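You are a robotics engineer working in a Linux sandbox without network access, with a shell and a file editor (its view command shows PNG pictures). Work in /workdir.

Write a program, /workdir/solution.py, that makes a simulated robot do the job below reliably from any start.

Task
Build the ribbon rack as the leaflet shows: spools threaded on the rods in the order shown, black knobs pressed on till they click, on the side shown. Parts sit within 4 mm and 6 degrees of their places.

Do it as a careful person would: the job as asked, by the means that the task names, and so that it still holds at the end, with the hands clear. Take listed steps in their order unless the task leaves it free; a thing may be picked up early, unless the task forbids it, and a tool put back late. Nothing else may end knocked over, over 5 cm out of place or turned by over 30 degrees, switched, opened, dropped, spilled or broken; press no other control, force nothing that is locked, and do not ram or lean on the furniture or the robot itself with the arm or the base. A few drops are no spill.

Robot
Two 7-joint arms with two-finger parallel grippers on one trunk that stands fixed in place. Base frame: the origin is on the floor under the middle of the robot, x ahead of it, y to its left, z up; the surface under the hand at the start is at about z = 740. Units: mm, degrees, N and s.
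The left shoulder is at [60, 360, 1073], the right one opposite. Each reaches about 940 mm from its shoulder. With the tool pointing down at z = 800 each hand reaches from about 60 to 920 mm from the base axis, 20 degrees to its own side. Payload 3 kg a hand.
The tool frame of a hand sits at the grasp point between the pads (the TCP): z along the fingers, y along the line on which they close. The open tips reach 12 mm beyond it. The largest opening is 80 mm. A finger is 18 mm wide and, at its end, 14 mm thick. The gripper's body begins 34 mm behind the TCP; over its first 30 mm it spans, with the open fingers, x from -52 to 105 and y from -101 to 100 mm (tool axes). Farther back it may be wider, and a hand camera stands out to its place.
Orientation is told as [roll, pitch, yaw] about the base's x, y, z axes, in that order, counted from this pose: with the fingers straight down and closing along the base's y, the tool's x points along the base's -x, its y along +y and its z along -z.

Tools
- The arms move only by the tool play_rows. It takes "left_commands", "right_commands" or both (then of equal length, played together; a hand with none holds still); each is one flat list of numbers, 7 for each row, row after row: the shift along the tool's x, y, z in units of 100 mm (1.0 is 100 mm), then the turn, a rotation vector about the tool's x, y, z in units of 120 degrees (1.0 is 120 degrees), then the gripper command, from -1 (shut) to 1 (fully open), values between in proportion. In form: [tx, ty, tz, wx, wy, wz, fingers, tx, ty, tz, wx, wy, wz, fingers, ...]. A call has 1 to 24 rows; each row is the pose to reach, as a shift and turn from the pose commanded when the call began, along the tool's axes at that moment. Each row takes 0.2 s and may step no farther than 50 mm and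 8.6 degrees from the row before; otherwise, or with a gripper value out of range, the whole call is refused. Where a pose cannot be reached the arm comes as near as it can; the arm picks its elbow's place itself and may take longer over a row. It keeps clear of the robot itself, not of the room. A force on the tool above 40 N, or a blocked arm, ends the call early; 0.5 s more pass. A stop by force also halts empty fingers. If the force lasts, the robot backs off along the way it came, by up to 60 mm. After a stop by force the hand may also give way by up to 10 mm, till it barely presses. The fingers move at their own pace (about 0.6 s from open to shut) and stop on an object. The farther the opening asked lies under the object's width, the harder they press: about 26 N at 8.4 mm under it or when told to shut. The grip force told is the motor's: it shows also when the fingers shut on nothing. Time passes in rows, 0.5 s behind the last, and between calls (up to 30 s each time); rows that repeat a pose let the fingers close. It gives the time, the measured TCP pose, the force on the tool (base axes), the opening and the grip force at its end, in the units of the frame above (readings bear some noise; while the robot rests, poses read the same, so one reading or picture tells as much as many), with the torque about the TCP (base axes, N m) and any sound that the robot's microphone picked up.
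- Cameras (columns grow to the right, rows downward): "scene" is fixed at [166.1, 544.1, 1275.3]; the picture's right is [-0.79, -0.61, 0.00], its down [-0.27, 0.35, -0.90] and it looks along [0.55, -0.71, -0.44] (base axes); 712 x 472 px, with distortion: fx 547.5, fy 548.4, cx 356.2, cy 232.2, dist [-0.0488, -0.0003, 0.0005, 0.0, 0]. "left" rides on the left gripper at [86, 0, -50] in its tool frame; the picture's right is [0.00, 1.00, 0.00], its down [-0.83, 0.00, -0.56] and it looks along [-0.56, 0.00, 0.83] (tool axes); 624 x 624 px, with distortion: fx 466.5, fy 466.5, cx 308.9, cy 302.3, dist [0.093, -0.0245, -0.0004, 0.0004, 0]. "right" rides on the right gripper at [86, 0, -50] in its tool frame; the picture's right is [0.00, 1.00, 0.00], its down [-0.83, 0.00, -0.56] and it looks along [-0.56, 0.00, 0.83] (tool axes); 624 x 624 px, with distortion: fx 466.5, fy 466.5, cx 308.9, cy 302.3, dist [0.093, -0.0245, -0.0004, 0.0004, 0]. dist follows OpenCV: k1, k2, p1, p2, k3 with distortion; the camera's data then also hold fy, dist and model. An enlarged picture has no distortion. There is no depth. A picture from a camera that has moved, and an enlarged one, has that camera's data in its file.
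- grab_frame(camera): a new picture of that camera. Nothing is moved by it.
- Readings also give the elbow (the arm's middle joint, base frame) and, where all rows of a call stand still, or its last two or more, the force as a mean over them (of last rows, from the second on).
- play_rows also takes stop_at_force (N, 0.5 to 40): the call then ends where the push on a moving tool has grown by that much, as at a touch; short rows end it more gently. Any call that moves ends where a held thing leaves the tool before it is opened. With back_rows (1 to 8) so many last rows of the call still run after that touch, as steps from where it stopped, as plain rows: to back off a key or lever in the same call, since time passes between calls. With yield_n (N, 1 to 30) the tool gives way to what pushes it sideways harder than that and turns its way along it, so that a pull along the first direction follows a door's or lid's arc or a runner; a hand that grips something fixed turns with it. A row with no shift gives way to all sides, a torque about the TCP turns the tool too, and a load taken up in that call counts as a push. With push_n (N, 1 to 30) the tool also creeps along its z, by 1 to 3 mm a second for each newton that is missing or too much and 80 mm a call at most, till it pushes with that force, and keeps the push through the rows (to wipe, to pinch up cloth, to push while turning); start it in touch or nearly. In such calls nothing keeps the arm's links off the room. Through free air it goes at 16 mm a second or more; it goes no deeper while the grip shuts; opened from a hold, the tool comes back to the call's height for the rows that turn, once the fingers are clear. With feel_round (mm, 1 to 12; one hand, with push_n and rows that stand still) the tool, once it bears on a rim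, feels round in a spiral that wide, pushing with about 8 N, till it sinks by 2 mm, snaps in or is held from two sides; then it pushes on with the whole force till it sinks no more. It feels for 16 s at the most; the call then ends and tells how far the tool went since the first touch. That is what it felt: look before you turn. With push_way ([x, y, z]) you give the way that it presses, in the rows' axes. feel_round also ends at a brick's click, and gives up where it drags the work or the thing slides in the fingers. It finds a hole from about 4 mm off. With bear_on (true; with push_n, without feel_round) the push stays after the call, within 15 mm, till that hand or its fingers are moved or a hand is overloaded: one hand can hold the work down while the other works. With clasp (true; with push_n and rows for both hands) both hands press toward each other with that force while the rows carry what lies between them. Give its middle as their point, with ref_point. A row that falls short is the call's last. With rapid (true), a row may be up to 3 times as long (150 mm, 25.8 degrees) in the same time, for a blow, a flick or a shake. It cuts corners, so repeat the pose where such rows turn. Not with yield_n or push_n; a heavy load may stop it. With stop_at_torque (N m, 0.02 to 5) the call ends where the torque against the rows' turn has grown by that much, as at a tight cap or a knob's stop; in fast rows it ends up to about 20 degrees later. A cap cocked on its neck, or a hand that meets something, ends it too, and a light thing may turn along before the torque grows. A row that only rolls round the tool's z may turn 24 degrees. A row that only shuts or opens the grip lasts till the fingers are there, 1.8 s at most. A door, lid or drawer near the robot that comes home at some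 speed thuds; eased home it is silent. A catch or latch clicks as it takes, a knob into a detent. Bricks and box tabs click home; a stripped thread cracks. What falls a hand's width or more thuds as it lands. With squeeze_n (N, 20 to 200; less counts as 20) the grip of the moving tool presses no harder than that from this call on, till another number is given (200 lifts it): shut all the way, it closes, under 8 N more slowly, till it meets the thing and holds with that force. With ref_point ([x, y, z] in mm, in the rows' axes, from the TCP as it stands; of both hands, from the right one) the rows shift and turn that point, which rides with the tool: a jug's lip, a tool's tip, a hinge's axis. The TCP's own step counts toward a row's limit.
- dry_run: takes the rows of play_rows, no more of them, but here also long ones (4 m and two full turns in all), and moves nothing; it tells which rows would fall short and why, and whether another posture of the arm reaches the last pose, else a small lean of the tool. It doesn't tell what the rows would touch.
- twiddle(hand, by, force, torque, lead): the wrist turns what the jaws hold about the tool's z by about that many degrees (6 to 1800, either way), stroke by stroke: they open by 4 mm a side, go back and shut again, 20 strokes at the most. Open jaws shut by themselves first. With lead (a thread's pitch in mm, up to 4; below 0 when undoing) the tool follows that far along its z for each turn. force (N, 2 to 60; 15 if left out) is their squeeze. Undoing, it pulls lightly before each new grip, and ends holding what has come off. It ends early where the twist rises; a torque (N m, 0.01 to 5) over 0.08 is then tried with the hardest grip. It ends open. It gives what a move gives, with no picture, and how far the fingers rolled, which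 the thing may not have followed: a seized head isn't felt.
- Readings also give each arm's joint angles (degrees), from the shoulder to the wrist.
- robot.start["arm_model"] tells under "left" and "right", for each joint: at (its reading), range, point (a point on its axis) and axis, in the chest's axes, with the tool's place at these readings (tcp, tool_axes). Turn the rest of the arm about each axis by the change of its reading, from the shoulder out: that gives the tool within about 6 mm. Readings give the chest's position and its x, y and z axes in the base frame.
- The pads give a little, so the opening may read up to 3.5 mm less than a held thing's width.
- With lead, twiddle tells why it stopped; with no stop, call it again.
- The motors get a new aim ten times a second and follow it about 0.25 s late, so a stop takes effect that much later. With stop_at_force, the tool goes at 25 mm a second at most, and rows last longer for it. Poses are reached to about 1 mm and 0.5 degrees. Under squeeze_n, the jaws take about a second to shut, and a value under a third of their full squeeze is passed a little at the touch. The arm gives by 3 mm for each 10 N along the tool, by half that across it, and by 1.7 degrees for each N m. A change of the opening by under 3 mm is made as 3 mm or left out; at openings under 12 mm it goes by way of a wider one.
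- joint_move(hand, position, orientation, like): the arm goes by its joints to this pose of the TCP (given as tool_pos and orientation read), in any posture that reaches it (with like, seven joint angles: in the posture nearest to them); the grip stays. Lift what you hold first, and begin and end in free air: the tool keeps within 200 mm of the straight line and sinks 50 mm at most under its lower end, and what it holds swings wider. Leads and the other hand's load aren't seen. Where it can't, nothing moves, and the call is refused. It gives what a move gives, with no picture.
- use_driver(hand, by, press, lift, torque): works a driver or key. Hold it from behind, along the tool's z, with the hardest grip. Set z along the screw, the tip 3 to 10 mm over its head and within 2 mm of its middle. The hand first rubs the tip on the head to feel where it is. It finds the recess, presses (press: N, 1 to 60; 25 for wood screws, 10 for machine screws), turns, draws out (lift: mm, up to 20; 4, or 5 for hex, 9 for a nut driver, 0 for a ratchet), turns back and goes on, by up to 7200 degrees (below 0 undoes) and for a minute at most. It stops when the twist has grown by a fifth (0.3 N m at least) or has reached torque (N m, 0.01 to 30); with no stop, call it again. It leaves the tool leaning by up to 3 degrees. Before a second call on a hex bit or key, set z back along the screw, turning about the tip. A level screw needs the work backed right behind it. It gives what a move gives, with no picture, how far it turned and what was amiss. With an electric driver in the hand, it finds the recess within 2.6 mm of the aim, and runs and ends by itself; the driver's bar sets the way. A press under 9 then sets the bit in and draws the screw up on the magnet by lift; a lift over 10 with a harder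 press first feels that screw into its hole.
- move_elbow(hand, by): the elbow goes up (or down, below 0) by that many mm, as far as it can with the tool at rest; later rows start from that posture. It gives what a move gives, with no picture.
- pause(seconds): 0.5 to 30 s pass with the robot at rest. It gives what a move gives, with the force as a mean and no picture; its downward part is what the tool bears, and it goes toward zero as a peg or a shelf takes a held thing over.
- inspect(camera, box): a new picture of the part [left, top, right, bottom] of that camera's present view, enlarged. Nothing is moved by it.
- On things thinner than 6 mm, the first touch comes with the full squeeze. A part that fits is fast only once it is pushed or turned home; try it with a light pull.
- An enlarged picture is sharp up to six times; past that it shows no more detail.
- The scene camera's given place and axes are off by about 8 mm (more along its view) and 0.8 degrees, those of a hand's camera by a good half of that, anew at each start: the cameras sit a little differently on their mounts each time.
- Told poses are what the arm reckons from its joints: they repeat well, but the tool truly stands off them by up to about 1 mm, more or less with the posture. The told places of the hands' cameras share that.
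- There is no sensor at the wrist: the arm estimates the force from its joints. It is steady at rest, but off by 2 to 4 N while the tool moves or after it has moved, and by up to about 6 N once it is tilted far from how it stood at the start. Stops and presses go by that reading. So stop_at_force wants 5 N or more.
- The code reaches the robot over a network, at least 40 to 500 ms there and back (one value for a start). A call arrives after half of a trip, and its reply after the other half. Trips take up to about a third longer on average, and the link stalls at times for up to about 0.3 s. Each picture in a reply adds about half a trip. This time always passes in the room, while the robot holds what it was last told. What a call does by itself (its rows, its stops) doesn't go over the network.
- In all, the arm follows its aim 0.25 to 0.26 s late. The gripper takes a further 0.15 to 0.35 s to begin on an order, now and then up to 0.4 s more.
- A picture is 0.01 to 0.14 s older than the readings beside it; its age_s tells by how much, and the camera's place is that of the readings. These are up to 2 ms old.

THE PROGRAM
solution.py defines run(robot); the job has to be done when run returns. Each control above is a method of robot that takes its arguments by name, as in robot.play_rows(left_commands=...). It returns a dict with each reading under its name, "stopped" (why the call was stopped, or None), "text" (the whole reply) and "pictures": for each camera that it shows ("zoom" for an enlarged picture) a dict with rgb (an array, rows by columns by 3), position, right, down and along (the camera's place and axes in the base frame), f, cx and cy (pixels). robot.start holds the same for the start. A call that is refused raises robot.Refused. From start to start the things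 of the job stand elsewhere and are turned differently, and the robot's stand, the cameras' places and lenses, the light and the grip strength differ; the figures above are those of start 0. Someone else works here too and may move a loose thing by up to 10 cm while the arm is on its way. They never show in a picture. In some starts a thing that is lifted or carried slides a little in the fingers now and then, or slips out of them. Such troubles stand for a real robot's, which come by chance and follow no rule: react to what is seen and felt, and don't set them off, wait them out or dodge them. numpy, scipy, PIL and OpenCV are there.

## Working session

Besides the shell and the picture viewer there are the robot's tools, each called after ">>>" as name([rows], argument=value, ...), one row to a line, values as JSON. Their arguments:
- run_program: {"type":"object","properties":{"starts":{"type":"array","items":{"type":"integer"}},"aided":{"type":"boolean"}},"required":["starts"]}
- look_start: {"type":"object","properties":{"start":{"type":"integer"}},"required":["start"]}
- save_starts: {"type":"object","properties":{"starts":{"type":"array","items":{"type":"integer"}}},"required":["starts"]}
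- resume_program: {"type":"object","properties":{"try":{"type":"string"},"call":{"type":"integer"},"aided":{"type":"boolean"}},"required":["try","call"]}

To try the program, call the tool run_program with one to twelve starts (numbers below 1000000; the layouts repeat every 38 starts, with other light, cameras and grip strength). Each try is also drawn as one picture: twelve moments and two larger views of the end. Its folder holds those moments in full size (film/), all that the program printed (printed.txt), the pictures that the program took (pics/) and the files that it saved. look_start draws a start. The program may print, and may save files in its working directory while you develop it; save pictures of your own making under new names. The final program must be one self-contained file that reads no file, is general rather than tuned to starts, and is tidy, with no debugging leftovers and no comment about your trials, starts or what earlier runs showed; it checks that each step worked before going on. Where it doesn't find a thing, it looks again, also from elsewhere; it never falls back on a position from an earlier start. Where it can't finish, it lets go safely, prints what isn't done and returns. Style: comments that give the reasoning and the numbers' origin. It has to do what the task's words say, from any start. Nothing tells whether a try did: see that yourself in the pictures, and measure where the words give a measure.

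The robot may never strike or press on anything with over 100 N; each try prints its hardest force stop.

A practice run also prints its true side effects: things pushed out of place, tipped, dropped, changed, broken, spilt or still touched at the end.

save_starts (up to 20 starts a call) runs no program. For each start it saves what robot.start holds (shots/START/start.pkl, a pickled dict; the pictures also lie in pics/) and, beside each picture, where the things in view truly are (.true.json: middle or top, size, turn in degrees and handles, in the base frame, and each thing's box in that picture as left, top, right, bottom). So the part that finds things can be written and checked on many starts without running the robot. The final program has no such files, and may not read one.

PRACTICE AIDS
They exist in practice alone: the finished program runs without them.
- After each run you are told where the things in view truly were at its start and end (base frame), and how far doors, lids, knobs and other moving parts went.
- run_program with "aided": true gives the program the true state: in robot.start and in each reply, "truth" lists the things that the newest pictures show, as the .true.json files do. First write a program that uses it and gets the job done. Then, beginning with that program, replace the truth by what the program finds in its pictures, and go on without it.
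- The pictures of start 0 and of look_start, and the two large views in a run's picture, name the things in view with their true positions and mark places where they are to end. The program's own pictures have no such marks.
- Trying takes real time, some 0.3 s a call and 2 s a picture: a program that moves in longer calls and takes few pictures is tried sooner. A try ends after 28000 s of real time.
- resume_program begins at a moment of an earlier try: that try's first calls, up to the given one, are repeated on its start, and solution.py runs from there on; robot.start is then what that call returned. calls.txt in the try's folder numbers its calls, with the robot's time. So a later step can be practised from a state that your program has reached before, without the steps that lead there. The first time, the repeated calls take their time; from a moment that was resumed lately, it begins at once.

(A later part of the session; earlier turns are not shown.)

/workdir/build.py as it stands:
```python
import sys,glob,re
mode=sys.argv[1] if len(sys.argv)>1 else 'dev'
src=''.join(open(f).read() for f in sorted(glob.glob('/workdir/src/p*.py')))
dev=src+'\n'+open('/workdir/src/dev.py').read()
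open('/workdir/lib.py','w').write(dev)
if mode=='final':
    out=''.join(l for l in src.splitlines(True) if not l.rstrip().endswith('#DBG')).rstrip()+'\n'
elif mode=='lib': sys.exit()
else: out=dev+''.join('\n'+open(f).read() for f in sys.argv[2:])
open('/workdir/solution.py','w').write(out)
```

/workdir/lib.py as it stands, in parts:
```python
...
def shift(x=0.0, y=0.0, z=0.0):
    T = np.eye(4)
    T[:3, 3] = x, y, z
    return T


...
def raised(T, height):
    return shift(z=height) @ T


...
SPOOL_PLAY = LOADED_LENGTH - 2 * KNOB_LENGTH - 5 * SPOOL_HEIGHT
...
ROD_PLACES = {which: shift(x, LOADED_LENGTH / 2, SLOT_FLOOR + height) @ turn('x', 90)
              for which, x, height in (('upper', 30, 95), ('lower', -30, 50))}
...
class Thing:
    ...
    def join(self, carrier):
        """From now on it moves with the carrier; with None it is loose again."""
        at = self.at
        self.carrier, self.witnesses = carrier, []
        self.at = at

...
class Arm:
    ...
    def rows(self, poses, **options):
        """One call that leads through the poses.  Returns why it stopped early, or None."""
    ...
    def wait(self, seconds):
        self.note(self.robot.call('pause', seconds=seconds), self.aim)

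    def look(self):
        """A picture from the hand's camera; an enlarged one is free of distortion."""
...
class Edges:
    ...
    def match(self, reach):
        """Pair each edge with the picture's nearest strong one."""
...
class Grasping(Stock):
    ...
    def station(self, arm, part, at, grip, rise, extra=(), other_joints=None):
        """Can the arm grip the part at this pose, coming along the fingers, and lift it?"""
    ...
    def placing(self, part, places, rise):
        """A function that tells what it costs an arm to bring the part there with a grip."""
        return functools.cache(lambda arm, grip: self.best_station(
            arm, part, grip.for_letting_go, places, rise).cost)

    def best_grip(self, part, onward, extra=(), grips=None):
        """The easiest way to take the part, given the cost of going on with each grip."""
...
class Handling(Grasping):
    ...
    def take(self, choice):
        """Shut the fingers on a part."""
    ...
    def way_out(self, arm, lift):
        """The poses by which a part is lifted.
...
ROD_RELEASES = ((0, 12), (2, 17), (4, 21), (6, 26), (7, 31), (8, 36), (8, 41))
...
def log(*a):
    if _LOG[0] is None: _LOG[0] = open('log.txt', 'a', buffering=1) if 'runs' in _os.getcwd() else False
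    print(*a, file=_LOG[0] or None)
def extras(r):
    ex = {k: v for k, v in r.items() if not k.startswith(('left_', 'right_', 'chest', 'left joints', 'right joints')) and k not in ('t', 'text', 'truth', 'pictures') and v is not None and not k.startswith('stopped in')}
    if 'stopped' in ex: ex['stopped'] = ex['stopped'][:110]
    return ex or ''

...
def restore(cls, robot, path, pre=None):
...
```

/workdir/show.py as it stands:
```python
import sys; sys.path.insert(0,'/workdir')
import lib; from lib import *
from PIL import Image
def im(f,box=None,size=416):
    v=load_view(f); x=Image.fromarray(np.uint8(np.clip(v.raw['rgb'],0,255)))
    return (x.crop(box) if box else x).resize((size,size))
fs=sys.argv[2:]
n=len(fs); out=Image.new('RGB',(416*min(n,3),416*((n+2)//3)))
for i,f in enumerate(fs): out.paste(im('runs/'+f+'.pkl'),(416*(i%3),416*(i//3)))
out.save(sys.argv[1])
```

View /workdir/v/a.png

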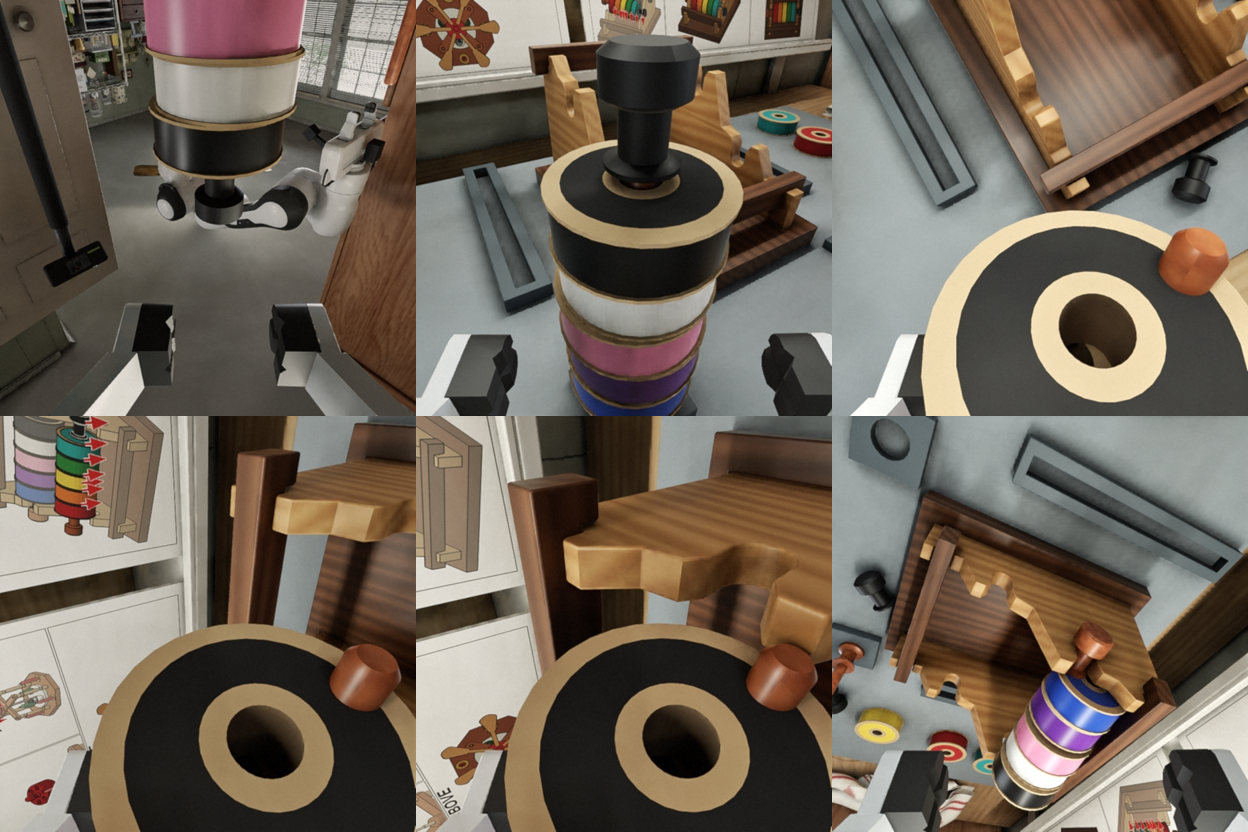

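```bash
cd /workdir && cat x9.py; grep -n "CHECKPOINT 1[23]" runs/051_start13/log.txt runs/050_start25/log.txt; cat src/p3_arm.py | sed -n 1,300p
```

```text
def run(robot):
    w = restore(Builder, robot, '/workdir/runs/041_start16/state_21.pkl', 423)
    r = robot.pause(seconds=0.5)
    for a in w.arms: a.note(r); a.asked_gap = a.gap
    rod = w.rods[1]; rod.at = w.base.at @ ROD_PLACES['lower']; w.lose(rod)
    w.persist(w.build, [rod], w.base, ROD_PLACES['lower'], w.lay_rod)
runs/051_start13/log.txt:745:CHECKPOINT 12 call 268 t 499.2 clock 944
runs/051_start13/log.txt:754:CHECKPOINT 13 call 275 t 516.0 clock 975
runs/050_start25/log.txt:809:CHECKPOINT 12 call 308 t 599.4 clock 1484
runs/050_start25/log.txt:817:CHECKPOINT 13 call 314 t 614.3 clock 1515
# --------------------------------------------------------------------------
# An arm: its shape, its postures and its moves
# --------------------------------------------------------------------------

# The links with all joints at zero, as arm_model gives them: shoulder to elbow,
# elbow to wrist, wrist to TCP.  The joints turn about z, y, z, y, z, y, z.
UPPER_ARM = np.array([82.5, 0, 316])
FOREARM = np.array([-82.5, 0, 384])
WRIST_TO_TCP = np.array([-88.0, 0, 207])
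STRETCHED = 27.0      # the elbow's reading at which the arm is straight and loses a direction

# The hand in the tool's frame, from the robot's description and pictures of the hand.
SOLIDS['finger'] = [
    Solid(box((-9, 9), (0, 14), (-7, 12))),
    Solid(np.vstack([box((-9, 9), (4, 14), (-7,)), box((-11, 11), (4, 26), (-24, -34))]))]
FINGER_SKIN = np.vstack([solid.skin(4) for solid in SOLIDS['finger']])
SOLIDS['hand'] = [Solid(corners) for corners in (
    np.vstack([box((-21, 21), (-101, 101), (-34,)), box((-32, 32), (-103, 103), (-80, -126))]),
    box((-52, -20), (-19, 19), (-41, -84)),
    [(x, y, z) for x, z in ((106, -50), (92, -44), (73, -62), (86, -84), (108, -70), (25, -104),
                            (25, -86)) for y in (-18, 18)])]
HAND_SKIN = np.vstack([solid.skin(8) for solid in SOLIDS['hand']])
# The camera in the tool's frame: x to the picture's right, y down, z along its view.
CAMERA = shift(86, 0, -50) @ turn('y', -34.2) @ turn('z', 90)
OPEN = 80.0
HAND_BALLS = 5
TRUNK_FRONT = 130.0


def finger_skin(gap):
    right = FINGER_SKIN + [0, gap / 2, 0]
    return np.vstack([right, right * [1, -1, 1]])


def hand_things(tool, gap):
    """The two fingers and the hand's body."""
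    return ([Thing('finger', tool @ turn('z', half) @ shift(y=gap / 2)) for half in (0, 180)]
            + [Thing('hand', tool)])


def hand_clearance(tool, gap, things):
    return min(clearance(carry(tool, skin), 0, things) for skin in (finger_skin(gap), HAND_SKIN))


class Link:
    """Passes calls on to the robot and keeps the sounds that come with any reply."""

    def __init__(self, robot):
        self.robot, self.start, self.Refused = robot, robot.start, robot.Refused
        self.heard = []

    def call(self, name, **arguments):
        reply = getattr(self.robot, name)(**arguments)
        if reply.get('heard'):
            self.heard.append(str(reply['heard']))
        return reply


class Arm:
    def __init__(self, robot, side):
        self.robot, self.side = robot, side
        model = robot.start['arm_model'][side]
        self.shoulder = np.add(robot.start['chest position'], model['point'][0])
        self.limits = np.array(model['range'])
        sign = np.sign(model['axis'][0][2])      # the left arm's z joints count the other way
        self.signs = np.array([sign, 1, sign, 1, sign, 1, sign])
        self.note(robot.start)
        self.asked_gap = OPEN
        self.partner = None          # the other arm
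        self.held = None             # the thing in the fingers
        self.held_gap = 0.0          # the opening when the fingers had shut on it
        self.grip = None             # the grip by which it was taken
        self.mount = np.zeros(6)     # how the camera truly sits against its told place
        self.offsets = []            # the TCP as pictures tell it, less the TCP as moves tell it
        self.outward = np.sign(self.shoulder[1])
        self.parked = self.posture_over(300 * self.outward)

    # ---- readings

    def note(self, reading, aim=None):
        """Rows count from the last aim; where that was not reached, from the hand's own pose."""
        self.reading = reading
        R = Rotation.from_euler('xyz', reading[self.side + '_orientation'], degrees=True)
        self.tool = pose(R.as_matrix(), reading[self.side + '_tool_pos']) @ FINGERS_DOWN
        short = reading['stopped'] or any('out of reach' in key for key in reading)
        self.aim = self.tool if aim is None or short else aim

    @property
    def joints(self):
        return np.array(self.reading[self.side + '_joint angles'])

    @property
    def gap(self):
        return self.reading[self.side + '_finger_gap']

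    @property
    def at(self):
        return self.tool

    @property
    def hand(self):
        return hand_things(self.tool, self.gap)

    @property
    def present_grip(self):
        """The grip as it is after any sliding, and as it will be let go."""
        return replace(self.grip, tool=inv(self.held.place)).for_letting_go

    @property
    def caution(self):
        """Margins are planned twice as wide as needed, so that a part once taken can be placed."""
        return 0.5 if self.held else 1.0

    @property
    def has_dropped(self):
        """The fingers shut further when what they held has gone."""
        return self.held is not None and self.gap < self.held_gap - 5

    def check_grip(self):
        if self.has_dropped or self.held and 'left the tool' in str(self.reading['stopped']):
            raise Trouble(f'the {self.held.name} has slipped out of the {self.side} hand')

    # ---- kinematics

    def links(self, joints):
        """The tool's pose, and each joint's frame and a point on its axis."""
        frames, R = [], np.eye(3)
        for i, angle in enumerate(np.radians(joints * self.signs)):
            R = R @ axis_rotation(1 if i % 2 else 2, angle)
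            frames.append(R)
        elbow = self.shoulder + frames[2] @ UPPER_ARM
        wrist = elbow + frames[3] @ FOREARM
        tcp = wrist + frames[5] @ WRIST_TO_TCP
        return pose(R, tcp), frames, np.array([self.shoulder] * 3 + [elbow, wrist, wrist, tcp])

    def balls(self, joints):
        """Balls (centres, radii) that cover the arm and, last, the hand."""
        tool, frames, points = self.links(joints)
        elbow, wrist = points[3], points[4]
        # The forearm's last third is a plate on the wrist's inner side, and a handle stands
        # off the flange.
        plate = [(0, -y * self.outward, z, radius) for y, z, radius in (
            (20, -180, 62), (65, -120, 52), (75, -60, 52), (75, 0, 55), (0, 0, 60))]
        parts = [(elbow, frames[3], [(0, 0, 0, 80), (-82, 0, 60, 65), (-82, 0, 140, 62)]),
                 (wrist, frames[4], plate),
                 (tool[:3, 3], tool[:3, :3], [(0, 0, -140, 50), (0, 0, -180, 50), (0, 0, -220, 54),
                                              (0, 0, -245, 50), (0, -65, -135, 32)]),
                 (tool[:3, 3], tool[:3, :3], [(0, -60, -80, 65), (0, 60, -80, 65), (0, 0, -80, 65),
                                              (80, 0, -70, 40), (0, 0, -10, 65)])]
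        centres = np.vstack([p + np.array(balls)[:, :3] @ R.T for p, R, balls in parts])
        return centres, np.concatenate([np.array(balls)[:, 3] for _, _, balls in parts])

    def within_limits(self, joints):
        return ((joints > self.limits[:, 0] + 4 * self.caution).all(-1)
                & (joints < self.limits[:, 1] - 4 * self.caution).all(-1)
                & (joints[..., 3] > STRETCHED + 11 * self.caution))

    def awkwardness(self, joints):
        """Low for an upright elbow, far from the joints' ends and from singular postures."""
        def short(value, wanted):
            return np.clip(1 - value / wanted, 0, None) ** 2
        room = np.minimum(joints - self.limits[:, 0], self.limits[:, 1] - joints)
        return (4 * short(room, 25).sum(-1) + 4 * short(joints[..., 3] - STRETCHED, 35)
                + 4 * short(np.abs(joints[..., 5]), 30)
                + (joints[..., 2] / 70) ** 2 + (joints[..., 4] / 160) ** 2)

    def postures(self, tool):
        """All postures that reach the pose, the least awkward first.

        With the last joint fixed the wrist's place is known, which gives the elbow's bend;
        the other joints follow in closed form, in two ways each for wrist and shoulder.
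        """
        q7 = np.radians(np.arange(*self.limits[6], 1.5)) * self.signs[6]
        R6 = tool[:3, :3] @ axis_rotation(2, -q7)
        reach = tool[:3, 3] - R6 @ WRIST_TO_TCP - self.shoulder
        upper, fore = np.linalg.norm(UPPER_ARM), np.linalg.norm(FOREARM)
        straight = np.radians(angle_between(UPPER_ARM, FOREARM))
        with np.errstate(invalid='ignore'):
            q4 = straight + np.arccos(((reach ** 2).sum(1) - upper ** 2 - fore ** 2) / (2 * upper * fore))
            in4 = axis_rotation(1, -q4) @ UPPER_ARM + FOREARM
            in6 = np.einsum('nji,nj->ni', R6, reach)
            first = np.arcsin(-in6[:, 1] / in4[:, 0])
        found = []
        for q5, flip in itertools.product((first, np.pi - first), (1, -1)):
            q6 = np.arctan2(in4[:, 0] * np.cos(q5), in4[:, 2]) - np.arctan2(in6[:, 0], in6[:, 2])
            R3 = R6 @ axis_rotation(1, -q6) @ axis_rotation(2, -q5) @ axis_rotation(1, -q4)
            q1 = np.arctan2(flip * R3[:, 1, 2], flip * R3[:, 0, 2])
            q2 = flip * np.arccos(np.clip(R3[:, 2, 2], -1, 1))
            q3 = np.arctan2(flip * R3[:, 2, 1], -flip * R3[:, 2, 0])
            found.append(np.c_[wrap(np.degrees(np.c_[q1, q2, q3, q4, q5, q6])), np.degrees(q7)])
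        found = np.vstack(found) * self.signs
        found = found[self.within_limits(found)]
        return found[np.argsort(self.awkwardness(found))]

    def posture_over(self, y):
        """A resting posture: the hand at this y, drawn back above the bench's front edge."""
        return self.postures(hand_pose((450, y, 1030), 0))[0]

    def choices(self, tool, near, count=5):
        """A few postures for the pose that differ well, easy ones near the given one first."""
        found = self.postures(tool)
        found = found[np.argsort(self.awkwardness(found) + (((found - near) / 150) ** 2).sum(1))]
        for _ in range(count):
            if len(found):
                yield found[0]
                found = found[np.abs(found - found[0]).max(1) > 20]

    def follow(self, joints, goal):
        """The posture in which straight rows from these joints arrive, or None.

        The robot's own solver moves the joints about as little as it can, and so does this.
        """
        for _ in range(40):
            tool, frames, points = self.links(joints)
            error = untwist(inv(tool) @ goal)
            size = max(np.linalg.norm(error[:3]) / 30, np.linalg.norm(error[3:]) / 8)
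            if size < 0.005:
                return joints if self.within_limits(joints) else None
            axes = np.array([R[:, 1 if i % 2 else 2] for i, R in enumerate(frames)])
            axes *= self.signs[:, None]
            rates = np.c_[np.radians(np.cross(axes, tool[:3, 3] - points)) @ tool[:3, :3],
                          axes @ tool[:3, :3]]
            step = np.linalg.lstsq(rates.T, error / max(size, 1), rcond=None)[0]
            joints = joints + step / max(np.abs(step).max() / 10, 1)
        return None

    # ---- moves

    def rows(self, poses, **options):
        """One call that leads through the poses.  Returns why it stopped early, or None."""
        ways = np.array([untwist(inv(self.aim) @ T) for T in poses]) / np.repeat([100, 120], 3)
        rows = np.c_[ways, np.full(len(ways), 2 * self.asked_gap / OPEN - 1)]
        commands = {self.side + '_commands': rows.ravel().tolist()}
        self.note(self.robot.call('play_rows', **commands, **options), poses[-1])
        log('  rows', self.side, self.tool[:3, 3].round(1), 'err', untwist(inv(poses[-1]) @ self.tool).round(1), 'F', np.array(self.reading[self.side + '_force']), 'gap', self.gap, self.joints.round().astype(int), options or '', extras(self.reading))  #DBG
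        self.check_grip()
        return self.reading['stopped']

    def play(self, goal, step=45.0, turn_step=8.0, rest=0, **options):
        """Straight rows to a pose, and so many that rest there.  Returns as rows does."""
        while True:
            start, before = self.aim, self.tool
            length, angle = np.linalg.norm(untwist(inv(start) @ goal).reshape(2, 3), axis=1)
            count = int(max(length / step, angle / turn_step)) + 1
            poses = [blend(start, goal, k / count) for k in range(1, min(count, 24 - rest) + 1)]
            stopped = self.rows(poses + poses[-1:] * rest, **options)
            if stopped or len(poses) == count:
                return stopped
            if np.abs(untwist(inv(before) @ self.tool)).max() < 1:
                return 'out of reach'

    def glide(self, goal, **options):
        """A straight move that is meant to touch nothing."""
        stopped = self.play(goal, **options)
        if stopped or np.linalg.norm(self.tool[:3, 3] - goal[:3, 3]) > 5:
            raise Trouble(f'the {self.side} hand did not get through: {stopped or "out of reach"}')

    def set_fingers(self, gap):
        """Only the fingers move; such a row lasts till they are there."""
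        self.asked_gap = float(np.clip(gap, 0, OPEN))
        self.note(self.robot.call(
            'play_rows', **{self.side + '_commands': [0.0] * 6 + [2 * self.asked_gap / OPEN - 1]}), self.aim)
        log('  fingers', self.side, gap, '->', self.gap, 'grip', self.reading[self.side + '_grasp_force'], 'F', np.array(self.reading[self.side + '_force']), extras(self.reading))  #DBG

    def wait(self, seconds):
        self.note(self.robot.call('pause', seconds=seconds), self.aim)

    def look(self):
        """A picture from the hand's camera; an enlarged one is free of distortion."""
        reply = self.robot.call('inspect', camera=self.side, box=[0, 0, 624, 624])
        picture = reply['pictures']['zoom']
        # The camera's told pose is finer than the tool's, but stands off it by a fixed bit.
        axes = Rotation.from_matrix(np.c_[picture['right'], picture['down'], picture['along']])
        seen = pose(axes.as_matrix(), picture['position']) @ inv(CAMERA)
        self.offsets.append(seen[:3, 3] - self.reading[self.side + '_tool_pos'])
        self.tool = shift(*-np.median(self.offsets, 0)) @ seen
        save_view(self, reply)  #DBG
        return View(self, picture)

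    def swing(self, joints):
        """A move by the joints to a posture.  Tells whether the robot took it on."""
        tool = self.links(joints)[0]
        try:
            self.note(self.robot.call(
                'joint_move', hand=self.side, position=tool[:3, 3].tolist(),
                orientation=roll_pitch_yaw(tool), like=joints.tolist()), tool)
        except self.robot.Refused:
            log('  swing REFUSED', self.side, joints.round())  #DBG
            return False
        log('  swing', self.side, self.tool[:3, 3].round(1), 'err', untwist(inv(tool) @ self.tool).round(1), 'gap', self.gap, self.joints.round().astype(int), 'dq', np.abs(self.joints - joints).max().round(1), 't', self.reading['t'], extras(self.reading))  #DBG
        self.check_grip()
        if self.reading['stopped']:
            raise Trouble(f'the {self.side} arm was stopped: {self.reading["stopped"]}')
        return True
```

```bash
cd /workdir && cat > x10.py <<'EOF'
def run(robot):
    w = restore(Builder, robot, '/workdir/runs/051_start13/state_13.pkl', 275)
    rod = w.rods[0]
    base, place = w.base, ROD_PLACES['upper']
    places = [((up - 12) / 8, base.at @ shift(-forward, 0, up) @ place) for forward, up in ROD_RELEASES]
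    choice = w.best_grip(rod, w.placing(rod, places, 75))
    arm = choice.arm
    w.take(choice)
    arm.look(); arm.wait(4); log(extras(arm.reading), arm.gap); arm.look()
    rod.at = raised(rod.at, -SPOOL_PLAY)
    for T in w.way_out(arm, choice.station.lift):
        arm.rows([T]); arm.look()
    arm.wait(10); log(extras(arm.reading), arm.gap); arm.look()
EOF
python build.py dev x10.py
```

```text
(no output)
```

>>> resume_program(try="051_start13", call=275, aided=true)

```text
start 13: the program ran to its end; ended at 585 s after 36 calls; force stops 0; side effects: ribbon pink spool is still touched; ribbon white spool is still touched; picture: runs/052_start13/film.png
truly, at the start (base frame, mm): ribbon rack base middle [779.0, 27.0, 758.0], turned -94.0 degrees; notched rack side middle [756.0, 145.0, 811.0], turned -91.0 degrees; cross rail middle [762.0, 197.0, 759.0], turned -3.0 degrees; ribbon rod middle [575.0, 120.0, 822.0], turned -91.0 degrees; small red ribbon spool middle [715.0, -251.0, 759.0], turned -91.0 degrees; small orange ribbon spool middle [725.0, 265.0, 759.0], turned -91.0 degrees; small yellow ribbon spool middle [618.0, -236.0, 759.0], turned -91.0 degrees; small green ribbon spool middle [516.0, 199.0, 758.0], turned 131.0 degrees; small teal ribbon spool middle [787.0, -263.0, 759.0], turned -91.0 degrees; notched rack side middle [750.0, -131.0, 811.0], turned -91.0 degrees; cross rail middle [720.0, -176.0, 759.0], turned -173.0 degrees; ribbon rod middle [571.0, -100.0, 822.0], turned -91.0 degrees; small blue ribbon spool middle [819.0, 263.0, 759.0], turned -91.0 degrees; small purple ribbon spool middle [622.0, -333.0, 759.0], turned -29.0 degrees; small pink ribbon spool middle [692.0, 356.0, 759.0], turned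 180.0 degrees; small white ribbon spool middle [792.0, -335.0, 759.0], turned -7.0 degrees
truly, at the end (base frame, mm): ribbon rack base middle [705.0, 10.0, 758.0], turned -91.0 degrees; notched rack side middle [706.0, 72.0, 815.0], turned -91.0 degrees; cross rail middle [782.0, 9.0, 874.0], turned -91.0 degrees; ribbon rod middle [561.0, 130.0, 889.0], turned -106.0 degrees; small red ribbon spool middle [715.0, -251.0, 759.0], turned -91.0 degrees; small orange ribbon spool middle [725.0, 265.0, 759.0], turned -91.0 degrees; small yellow ribbon spool middle [618.0, -236.0, 759.0], turned -91.0 degrees; small green ribbon spool middle [516.0, 199.0, 758.0], turned 131.0 degrees; small teal ribbon spool middle [786.0, -263.0, 759.0], turned -91.0 degrees; notched rack side middle [705.0, -52.0, 815.0], turned -91.0 degrees; cross rail middle [629.0, 12.0, 794.0], turned -91.0 degrees; ribbon rod middle [571.0, -100.0, 822.0], turned -91.0 degrees; small blue ribbon spool middle [540.0, 142.0, 868.0], turned -78.0 degrees; small purple ribbon spool middle [553.0, 133.0, 881.0], turned -121.0 degrees; small pink ribbon spool middle [569.0, 126.0, 898.0], turned 149.0 degrees; small white ribbon spool middle [583.0, 117.0, 909.0], turned 4.0 degrees
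```

```bash
cd /workdir; cut -c1-200 runs/052_start13/log.txt | tail -42; ls runs/052_start13/*.pkl | wc -l; python show.py v/a.png 052_start13/v003 052_start13/v004 052_start13/v005 052_start13/v007 052_start13/v011 052_start13/v015
```

```text
  swing right [477.7 158.9 970.9] err [-0.1 -0.2 -0.2 -0.1  0.  -0.1] gap 62.6 [ 80  44 -13  92 -76  91 -46] dq 1.0 t 546.5 
  swing right [507.9 159.  840.5] err [-0.5 -0.4 -0.1 -0.2  0.1 -0.1] gap 62.6 [ 76  62 -12  80 -76  88 -40] dq 0.9 t 547.8 
  fingers right 72 -> 71.6 grip 0.1 F [-2.7 -1.7  0.1] 
  view v001 call 282 seen-aim [-0.19  0.31 -0.73] [-0.08  0.   -0.06]
   confirm loaded rod support 0.7 share 0.98 True moved [ 1.5 -0.6  0.3 -0.1 -0.3  0. ] at [574.5 121.4 832.8]
    ratio [0.89 0.37 0.43]
   confirm red support 0.85 share 0.97 True moved [ 2.1 -1.8 -0.  -0.   0.  -0. ] at [ 716.9 -253.7  759. ]
    ratio [0.49 0.96 1.09]
   confirm teal support 0.89 share 0.96 True moved [ 2.5 -2.1 -0.   0.   0.  -0. ] at [ 789.  -265.7  759. ]
  rows right [539.5 141.8 840.8] err [-0.4 -0.2  0.5 -0.1  0.   0.1] F [-0.4 -2.6 -1. ] gap 71.6 [ 74  62 -13  81 -77  86 -40] {'stop_at_force': 10.0} 
  view v002 call 284 seen-aim [ 0.05  0.02 -0.62] [ 0.1  -0.11 -0.05]
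   confirm loaded rod support 0.72 share 0.96 True moved [-0.3 -1.4  0.   0.1 -0.   0. ] at [575.7 120.3 832.8]
    ratio [0.45 0.94 1.09]
   confirm teal support 0.89 share 0.98 True moved [-0.3  0.2 -0.   0.   0.  -0. ] at [ 788.7 -265.5  759. ]
  rows right [574.5 120.7 841. ] err [-0.3  0.3 -0.2 -0.1  0.1  0.1] F [-2.9 -2.  -0.2] gap 71.6 [ 71  61 -15  81 -79  82 -39] {'stop_at_force': 10.0} 
  fingers right 0 -> 54.9 grip 42.0 F [-3.1 -2.1 -0.1] 
  view v003 call 287 seen-aim [-0.55  0.1  -0.26] [ 0.01 -0.19 -0.05]
 54.9
  view v004 call 289 seen-aim [-0.53  0.1  -0.25] [ 0.01 -0.19 -0.05]
TIP 7 y 1.0
  rows right [574.7 120.5 852.6] err [-0.3  0.3  0.  -0.1  0.1  0. ] F [-1.7 -3.5 -0.9] gap 54.9 [ 71  60 -15  83 -79  82 -40]  
  view v005 call 291 seen-aim [-0.47 -0.12 -0.83] [ 0.   -0.17 -0.06]
  rows right [574.8 120.6 864.7] err [ 0.1  0.2  0.1 -0.1  0.1  0. ] F [-0.4 -2.7 -1.6] gap 54.9 [ 71  58 -15  84 -79  82 -40]  
  view v006 call 293 seen-aim [-0.43 -0.13 -0.38] [ 0.   -0.19 -0.05]
  rows right [574.7 120.8 876.3] err [ 0.   0.1 -0.1 -0.1  0.1  0.1] F [-2.4 -1.4 -1.9] gap 54.9 [ 72  57 -15  85 -80  82 -41]  
  view v007 call 295 seen-aim [-0.05  0.08 -0.16] [ 0.02 -0.18 -0.05]
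  rows right [573.8 120.8 879.4] err [-1.   0.5 -0.8 -0.  -0.1 -0.3] F [-1.4 -2.2 -0.5] gap 54.9 [ 69  52 -13  87 -77  77 -43]  
  view v008 call 297 seen-aim [-0.39  0.12 -0.57] [-0.02  0.02  0.09]
  rows right [574.7 120.4 883.6] err [-0.6  0.4  0.3  0.1  0.2 -0.2] F [-1.7 -3.8 -0.6] gap 54.9 [ 67  49 -11  89 -74  72 -45]  
  view v009 call 299 seen-aim [-0.22  0.05 -0.76] [-0.2  -0.19  0.12]
  rows right [574.8 120.9 888.3] err [ 0.  -0.1 -0.1  0.1 -0.1  0.1] F [-1.7 -3.5  0.3] gap 54.9 [ 63  45  -9  91 -71  68 -48]  
  view v010 call 301 seen-aim [-0.15  0.28 -0.17] [0.19 0.04 0.15]
  rows right [575.  121.2 893.1] err [ 0.7 -0.4 -0.5 -0.2 -0.1 -0. ] F [-1.9 -2.4 -0.4] gap 54.9 [ 60  43  -7  92 -66  64 -53]  
  view v011 call 303 seen-aim [0.01 0.37 0.38] [-0.02  0.08 -0.13]
  rows right [575.1 120.7 896.4] err [ 0.3 -0.   0.2 -0.1  0.1 -0. ] F [-0.1 -1.8 -0.2] gap 54.9 [ 57  40  -4  93 -62  60 -57]  
  view v012 call 305 seen-aim [0.26 0.24 0.47] [-0.1  -0.08 -0.05]
  rows right [574.9 121.  900.2] err [-0.1 -0.2  0.   0.1  0.1  0.1] F [ 0.2 -1.4 -1.2] gap 54.9 [ 53  38  -1  93 -56  56 -62]  
  view v013 call 307 seen-aim [ 0.15  0.29 -0.25] [ 0.06 -0.17 -0.  ]
  rows right [575.2 121.5 904.5] err [ 0.1 -0.8 -0.2 -0.   0.1 -0.1] F [ 0.2 -1.  -0.6] gap 54.9 [ 49  37   2  93 -49  54 -68]  
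  view v014 call 309 seen-aim [0.15 0.72 0.26] [-0.16 -0.07  0.12]
 54.9
  view v015 call 311 seen-aim [0.31 0.69 0.33] [-0.18 -0.1   0.12]
15
```

View /workdir/v/a.png

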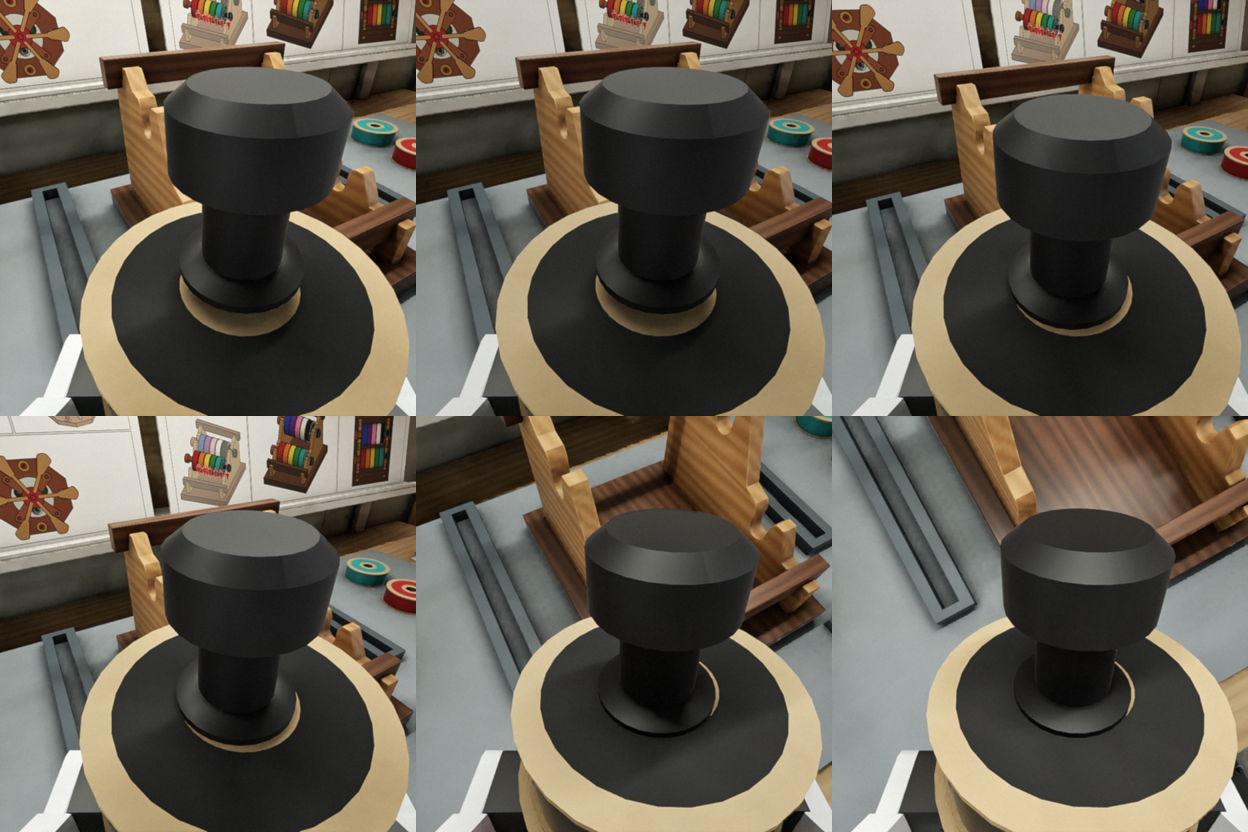

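```bash
cd /workdir && cat > t2.py <<'EOF'
import glob, re, numpy as np
for f in sorted(glob.glob('runs/0[45][01]_start*/log.txt')):
    ev = []; cur = None; n = 0; grip = []
    for line in open(f):
        if line.startswith('pick '): cur = line.split()[1]; n += 1; k = 0
        m = re.match(r'\s+fingers \w+ 0 -> ([\d.]+) grip ([\d.]+)', line)
        if m and float(m[1]) > 50: grip.append(float(m[2]))
        m = re.match(r'\s+(hold|WATCH) (.*?) support ([\d.]+).*moved \[(.*)\]', line)
        if m:
            v = np.array(m[4].split(), float); k += 1
            if float(m[3]) > 0.55 and (np.hypot(v[0], v[2]) > (5.5 if 'loaded' in m[2] else 3.0) or abs(v[4]) > 6): ev.append(f'{n}:{m[2][:6]}#{k}({v[0]:.0f},{v[2]:.0f},{v[4]:.0f}d)')
        if 'has slipped' in line: ev.append(f'{n}:{cur}#{k} OUT')
        if "'pop" in line: ev.append('POP')
    print(f[5:16], n, 'grip', round(np.median(grip)) if grip else 0, ' '.join(ev))
EOF
python t2.py
```

```text
040_start1/ 7 grip 0 
040_start10 22 grip 23 
040_start11 20 grip 25 
040_start12 19 grip 28 
040_start2/ 20 grip 38 
040_start3/ 23 grip 31 4:rail#1 OUT 16:red#1 OUT
040_start4/ 10 grip 27 
040_start5/ 19 grip 25 4:rail#1 OUT
040_start6/ 19 grip 44 
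040_start7/ 23 grip 36 7:pink#1 OUT 8:pink#1(-0,-2,8d) 8:pink#1 OUT 12:black#0 OUT 17:orange#2 OUT
040_start8/ 20 grip 31 15:yellow#1 OUT
040_start9/ 21 grip 37 
041_start1/ 21 grip 27 5:rail#5(-5,-1,1d) 15:orange#1 OUT
041_start12 20 grip 28 
041_start13 7 grip 0 1:side#5(4,1,11d)
041_start14 21 grip 38 
041_start15 20 grip 34 7:blue#2(0,7,0d) 10:white#2(0,4,0d)
041_start16 18 grip 24 16:teal#1(3,-1,0d)
041_start17 22 grip 34 
041_start18 21 grip 31 
041_start19 18 grip 34 
041_start20 10 grip 29 
041_start4/ 24 grip 27 8:rail#5(-3,0,0d) 17:red#1 OUT
041_start5/ 21 grip 25 7:purple#1 OUT
050_start13 15 grip 42 
050_start16 19 grip 24 
050_start19 21 grip 34 
050_start20 26 grip 29 
050_start22 23 grip 31 
050_start23 21 grip 40 6:blue#2(-1,-4,-1d) 14:red#1 OUT
050_start24 21 grip 25 6:rail#5(-3,2,0d)
050_start25 13 grip 24 POP 13:loaded#1 OUT
050_start26 22 grip 34 
050_start27 21 grip 44 
050_start30 20 grip 30 19:knob#3(0,-4,-10d) 20:loaded#1(-2,5,1d)
050_start35 21 grip 26 7:blue#1 OUT
051_start0/ 20 grip 26 
051_start13 11 grip 42 POP 11:loaded#76(-23,-4,10d)
051_start21 20 grip 33 
051_start28 20 grip 42 20:loaded#11(41,-1,1d)
051_start29 19 grip 32 
051_start31 21 grip 26 
051_start32 21 grip 26 
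051_start33 24 grip 43 3:side#5(-7,-0,-0d) 9:rail#0 OUT 14:white#2(-3,1,1d)
051_start34 26 grip 31 
051_start36 19 grip 29 
051_start37 21 grip 43 7:blue#1 OUT 13:knob#2(3,3,0d) 21:knob#1 OUT
051_start63 21 grip 44 
```

```bash
cd /workdir && N=$(grep -n "TROUBLE" runs/051_start34/log.txt | head -1 | cut -d: -f1); sed -n "$((N-48)),$((N+1))p" runs/051_start34/log.txt | cut -c1-230 | grep -v "ratio\|peaks"
```

```text
   hold loaded rod support 0.29 moved [ 1.64  0.37 -1.31 -0.01  1.34 -0.23]
   hold loaded rod support 0.3 moved [-26.39   1.31   9.81  -0.6   17.35  -1.95]
   hold loaded rod support 0.13 moved [-12.77  -1.13  -1.78  -0.21 -15.09   0.93]
   hold loaded rod support 0.25 moved [-8.13  0.41 -3.76  0.03 -6.83 -0.38]
   hold loaded rod support 0.17 moved [ -8.96  -0.2    2.68   0.09 -13.63  -0.31]
   hold loaded rod support 0.22 moved [ 7.93  0.38  6.95  0.05 -5.99 -0.73]
   hold loaded rod support 0.25 moved [26.74 -0.31  7.91  0.   -0.79 -1.3 ]
   hold loaded rod support 0.31 moved [36.   -0.    7.18  0.03  0.91  0.76]
   confirm base support 0.65 share 0.07 True moved [-0.4 -0.5 -0.7 -0.1  0.1  0. ] at [694.1 -90.8 757.3]
  rows left [ 655.5 -105.1  889. ] err [-0.2 -0.  -0.1  0.1  0.  -0. ] F [ 1.   0.3 -1.1] gap 55.3 [  32   41    9   92  -59   32 -183] {'stop_at_force': 7} 
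  view v134 call 513 seen-aim [-0.42 -0.01 -0.29] [-0.03  0.06  0.03]
   hold loaded rod support 0.3 moved [ 1.07  0.19 -1.26 -0.01 -0.47  0.56]
   hold loaded rod support 0.3 moved [-23.98   0.92  12.85  -0.48  21.9   -1.19]
   hold loaded rod support 0.31 moved [-23.79   0.23  13.68   0.16  22.77   0.43]
   hold loaded rod support 0.16 moved [-7.9  -0.18  1.87 -0.13 14.5  -0.58]
   hold loaded rod support 0.32 moved [ 3.87 -0.49 -8.94  0.02  0.27  1.03]
   hold loaded rod support 0.19 moved [14.12 -0.28  5.82 -0.03 -5.89  0.38]
   hold loaded rod support 0.18 moved [31.82 -0.33  7.77  0.02 -4.42 -0.19]
   hold loaded rod support 0.19 moved [33.58 -0.68  8.97  0.03 -6.32  0.04]
   confirm base support 0.61 share 0.17 True moved [ 0.1 -0.  -1.1 -0.1 -0.1 -0.3] at [694.2 -90.9 756.9]
  rows left [ 655.2 -105.6  865.8] err [ 0.4  0.3  0.  -0.2 -0.1 -0.3] F [ 1.1 -1.4  2.1] gap 55.3 [  33   44    8   92  -61   30 -181] {'stop_at_force': 7} 
  view v135 call 515 seen-aim [-0.3  -0.53 -0.16] [-0.12  0.3   0.3 ]
   hold loaded rod support 0.29 moved [-0.71  0.31 -1.66 -0.   -0.5   0.2 ]
   hold loaded rod support 0.34 moved [-31.96   1.73  -0.03  -0.07   1.55  -3.  ]
   hold loaded rod support 0.22 moved [-24.87   0.17  12.99   0.    22.67   0.03]
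   hold loaded rod support 0.33 moved [-11.52  -0.06  -3.81  -0.09  -5.58   0.84]
   hold loaded rod support 0.28 moved [ 0.8   0.03 -3.21 -0.25 -9.01  1.57]
   hold loaded rod support 0.37 moved [14.01  0.78 -8.23 -0.05 -8.52  0.16]
   hold loaded rod support 0.32 moved [31.36  0.67 -6.63 -0.09 -8.28  0.49]
   hold loaded rod support 0.37 moved [38.72  0.57 -4.51 -0.1  -5.56  1.14]
   confirm base support 0.59 share 0.2 True moved [-0.1 -0.4 -0.1 -0.1  0.1  0.3] at [694.2 -91.3 757.9]
  rows left [ 655.6 -106.2  845.4] err [ 0.6 -0.  -0.7  0.1 -0.1  0.1] F [ 0.3 -2.3  1.3] gap 55.3 [  34   46    7   90  -62   30 -179] {'stop_at_force': 7} 
ROD left 0 0.8 [-38.   83.5  95. ] [-1. -0. 75.]
  fingers left 63.0 -> 63.2 grip 0.1 F [ 0.1 -1.5  1.5] 
  rows left [ 613.  -106.8  906.1] err [-0.1  0.3  0.1  0.1 -0.1  0.1] F [ 0.8 -1.1 -1.3] gap 63.2 [  34   35    9  100  -60   32 -179]  
  swing left [612.1 -91.7 915.5] err [-0.3 -0.2  0.1  0.1 -0.3  0.2] gap 63.2 [ 40  33   1  98 -33  38 -66] dq 0.8 t 1109.8 
  swing left [595.4 -96.4 933.1] err [ 0.2 -0.4 -0.6  0.2 -0.  -0.1] gap 63.2 [48 32 -8 97 -5 44 48] dq 0.5 t 1113.3 
  view v136 call 521 seen-aim [-0.2  -0.55 -0.04] [-0.15  0.07 -0.01]
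   confirm base support 0.7 share 0.31 True moved [ 0.5  1.4 -1.3 -0.   0.   0.1] at [694.6 -89.9 756.7]
FIT loaded rod 1 support 0.14 [-4.7  0.3 -0.1  1.4  0.9  0. ] True [('ibbon rod', [725.0, -81.0, 848.0], -178.0, 90), ('ibbon rod', [662.0, -63.0, 838.0], -180.0, 99)]
  swing left [ 618.2 -144.1  932.3] err [-0.1 -0.5  0.3 -0.2 -0.   0. ] gap 63.2 [50 46 -8 70 -6 64 94] dq 0.5 t 1115.9 
  view v137 call 523 seen-aim [-0.11 -0.41 -0.17] [ 0.1   0.23 -0.06]
   confirm base support 0.65 share 0.45 True moved [-0.6 -1.1  0.8 -0.3  0.2 -0.2] at [694.1 -91.  757.4]
FIT loaded rod 2 support 0.14 [-8.5 -1.8  5.5 -1.4 -1.7 -0. ] False [('ibbon rod', [725.0, -81.0, 848.0], -178.0, 90), ('ibbon rod', [662.0, -63.0, 838.0], -180.0, 99)]
  swing left [614.  -46.9 932.3] err [-0.2 -0.1  0.3 -0.1 -0.   0. ] gap 63.2 [ 32  28   4 104  -1  38  -6] dq 0.9 t 1119.8 
  view v138 call 525 seen-aim [ 0.04  0.18 -0.17] [0.12 0.07 0.04]
   confirm base support 0.58 share 0.51 True moved [ 0.1 -0.8  0.  -0.3  0.1 -0. ] at [694.7 -90.6 756.7]
FIT loaded rod 3 support 0.21 [-16.8  16.3   2.2   2.9   1.   -0.2] False [('ibbon rod', [725.0, -81.0, 848.0], -178.0, 90), ('ibbon rod', [662.0, -63.0, 838.0], -180.0, 99)]
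TROUBLE the loaded rod is not seen to have gone home
  swing left [576.7 -94.2 981.2] err [-0.2 -0.4  0.1  0.1  0.2 -0.2] gap 63.2 [39 31  2 87  2 65 40] dq 0.3 t 1126.9 
```

```bash
cd /workdir && N=$(grep -n "pick loaded" runs/051_start34/log.txt | sed -n 2p | cut -d: -f1); sed -n "$((N)),$((N+30))p" runs/051_start34/log.txt | cut -c1-200 | grep -v "ratio\|peaks"; N=$(grep -n "pick loaded" runs/051_start28/log.txt | sed -n 2p | cut -d: -f1); sed -n "$((N+8)),$((N+50))p" runs/051_start28/log.txt | cut -c1-170 | grep -v "ratio\|peaks\|swing\|rows"; python show.py v/a.png 051_start34/v131 051_start34/v132 051_start34/v133 051_start34/v135 051_start34/v136 051_start34/v137
```

```text
pick loaded rod left cost 7.8 [  0.   1.  92.  69. -69.  69.] 72 tool z [ 0.97  0.26 -0.  ] t 890.5
  swing right [ 450.1 -511.1 1030. ] err [-0.1 -0.6 -0.   0.  -0.1  0.2] gap 0.0 [-22 -20   1 146   1  54 -22] dq 0.1 t 1069.0 
  swing left [520.2 212.2 994. ] err [-0.1 -0.6 -0.1 -0.1  0.2 -0. ] gap 62.6 [ 28   0  -3 131 -25  61 -12] dq 5.7 t 1071.9 
  swing left [558.6  37.1 963.6] err [ 0.6  0.2 -0.   0.   0.2 -0.2] gap 62.6 [ 62  23 -17 111 -51  68 -29] dq 2.1 t 1074.4 
  swing left [ 463.7 -223.1  972.3] err [ 0.4 -0.8  0.  -0.1  0.1 -0. ] gap 62.6 [ 93  47 -27  92 -77  75 -46] dq 1.4 t 1076.3 
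  swing left [ 493.3 -224.2  842.5] err [ 0.6  0.1 -0.6 -0.1  0.1 -0. ] gap 62.6 [ 87  64 -24  80 -76  73 -40] dq 1.8 t 1078.5 
  fingers left 72 -> 71.6 grip 0.1 F [ 1.  -0.1  2.5] 
  view v130 call 503 seen-aim [-0.99 -0.27  0.15] [ 0.02  0.05 -0.12]
   confirm loaded rod support 0.73 share 0.97 True moved [-0.1 -0.5 -0.9  0.  -0.   0. ] at [ 567.9 -204.2  832.4]
  rows left [ 528.2 -215.4  841.1] err [ 0.2  0.6 -0.2 -0.2  0.1 -0. ] F [ 0.  -0.4  0.7] gap 71.6 [ 84  65 -26  78 -77  70 -40] {'stop_at_force': 10.0} 
  view v131 call 505 seen-aim [-0.42 -0.86 -0.09] [ 0.04  0.05 -0.11]
   confirm loaded rod support 0.8 share 1.0 True moved [-0.1  0.8  0.2 -0.  -0.   0. ] at [ 567.1 -204.4  832.5]
  rows left [ 566.1 -205.   841.1] err [ 0.1  0.3 -0.1 -0.1  0.  -0. ] F [ 0.8 -0.6  1.4] gap 71.6 [ 80  67 -27  76 -78  68 -41] {'stop_at_force': 10.0} 
  fingers left 0 -> 54.5 grip 30.8 F [ 0.7 -0.7  1.3] 
TIP 7 y 1.0
  rows left [ 566.1 -204.5  904.4] err [ 0.2 -0.2 -0.3  0.1 -0.2 -0. ] F [-0.6 -1.4 -1.7] gap 55.3 [ 58  44  -6  84 -44  47 -81]  
  view v132 call 509 seen-aim [-0.18 -0.17  0.36] [-0.02  0.25  0.06]
   hold loaded rod support 0.19 moved [-2.05  0.24 -2.62  0.   -4.46 -0.06]
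   hold loaded rod support 0.48 moved [-26.64  -0.49   3.8   -0.24  11.12  -1.62]
   hold loaded rod support 0.22 moved [-28.13   0.27   5.73  -0.02  11.87  -0.04]
   hold loaded rod support 0.24 moved [-9.49  0.33 -4.48  0.02 -7.87 -0.24]
   hold loaded rod support 0.23 moved [-3.62  0.22 -3.72 -0.02 -8.24  0.15]
   hold loaded rod support 0.19 moved [ 9.57  0.29 -1.77 -0.01 -7.48  0.01]
   hold loaded rod support 0.15 moved [22.93  0.54  0.42 -0.15 -9.48  0.9 ]
   hold loaded rod support 0.06 moved [28.1  -0.   10.86 -0.13 -9.4   0.94]
  swing left [ 655.3 -103.6  918.8] err [ 0.3  0.5 -0.5  0.   0.3 -0.2] gap 55.3 [  31   38   10   94  -57   33 -185] dq 1.3 t 1094.3 
  view v133 call 511 seen-aim [-0.55 -0.33 -0.01] [-0.32  0.16  0.11]
   hold loaded rod support 0.29 moved [ 1.64  0.37 -1.31 -0.01  1.34 -0.23]
   hold loaded rod support 0.3 moved [-26.39   1.31   9.81  -0.6   17.35  -1.95]
   hold loaded rod support 0.13 moved [-12.77  -1.13  -1.78  -0.21 -15.09   0.93]
   hold loaded rod support 0.25 moved [-8.13  0.41 -3.76  0.03 -6.83 -0.38]
   confirm loaded rod support 0.78 share 0.9 True moved [-0.4 -1.3  0.3 -0.1 -0.1 -0. ] at [ 611.3 -208.1  832.6]
  view v118 call 447 seen-aim [-0.16  0.06  0.03] [ 0.02  0.03 -0.08]
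   confirm loaded rod support 0.81 share 0.96 True moved [ 0.  -0.3  0.3 -0.1 -0.  -0. ] at [ 611.5 -208.1  832.8]
  fingers left 0 -> 54.4 grip 41.3 F [-2.1  2.3  0.3] 
TIP 7 y 1.0
  view v119 call 451 seen-aim [0.15 0.36 0.9 ] [ 0.07  0.04 -0.25]
   hold loaded rod support 0.73 moved [-0.42  1.63  3.06 -0.    1.99  0.31]
  view v120 call 453 seen-aim [-0.3   0.01  0.13] [-0.3   0.01  0.2 ]
   hold loaded rod support 0.54 moved [ 0.36 -0.35 -0.92  0.01 -1.4  -0.27]
   confirm base support 0.51 share 0.07 False moved [ 0.2 -0.3 -0.2 -0.1 -0.  -0.1] at [743.2 -95.8 757.8]
  view v121 call 455 seen-aim [-0.21 -0.15  0.1 ] [ 0.22  0.1  -0.07]
   hold loaded rod support 0.54 moved [ 0.09 -0.13 -0.33  0.   -0.28  0.05]
   confirm base support 0.54 share 0.08 False moved [-1.7 -0.4 -0.6 -0.1  0.   0.1] at [741.3 -95.9 757.4]
  view v122 call 457 seen-aim [ 0.1  -0.07  0.17] [-0.02  0.13  0.12]
   hold loaded rod support 0.5 moved [ 0.09 -0.2  -1.35  0.01 -1.51 -0.31]
   hold loaded rod support 0.26 moved [-32.9   -0.17  -2.54   0.03   0.09  -0.37]
   hold loaded rod support 0.43 moved [-21.7   -0.24  -4.08   0.14  -5.    -0.96]
   hold loaded rod support 0.36 moved [-21.99  -0.25  -3.54  -0.02  -6.02   0.37]
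   hold loaded rod support 0.67 moved [-0.14  0.84  1.42 -0.22  3.6  -1.96]
   hold loaded rod support 0.4 moved [16.04 -0.08 -0.47  0.   -4.2   0.19]
   hold loaded rod support 0.52 moved [27.56  0.1  -0.65 -0.08  6.34 -0.42]
   hold loaded rod support 0.56 moved [41.2   0.12 -0.66 -0.03  1.33 -0.21]
   confirm base support 0.71 share 0.06 True moved [-0.   0.3 -1.  -0.1 -0.  -0.2] at [743.  -95.2 757. ]
ROD left 0 -0.5 [-38.   83.5  95. ] [-0.  1. 74.]
  fingers left 63.0 -> 62.6 grip 0.2 F [-1.7 -0.5 -0.7] 
  view v123 call 462 seen-aim [ 0.08  0.34 -0.29] [ 0.21  0.05 -0.09]
   confirm base support 0.8 share 0.32 True moved [ 0.3  0.3 -1.3 -0.1  0.1  0.3] at [743.3 -94.9 756.7]
FIT loaded rod 1 support 0.74 [-3.5 -0.4  1.5 -0.2  0.  -0. ] True [('ibbon rod', [772.0, -86.0, 848.0], -179.0, 90), ('ibbon rod', [710.0, -88.0, 803.0], -179.0, 90)]
CHECKPOINT 22 call 462 t 910.0 clock 1644
  view v124 call 464 seen-aim [ 0.03  0.69 -0.03] [-0.16  0.18 -0.25]
   confirm base support 0.71 share 0.14 True moved [-0.8  0.  -0.8 -0.2  0.3 -0.2] at [742.6 -94.9 757.2]
FIT side 1 support 0.85 [-0.2 -0.6  0.4  0.2  0.2 -0.2] True [('rack side', [742.0, -35.0, 815.0], -89.0, 0), ('rack side', [744.0, -159.0, 815.0], -89.0, 0)]
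CHECKPOINT 23 call 464 t 912.8 clock 1647
```

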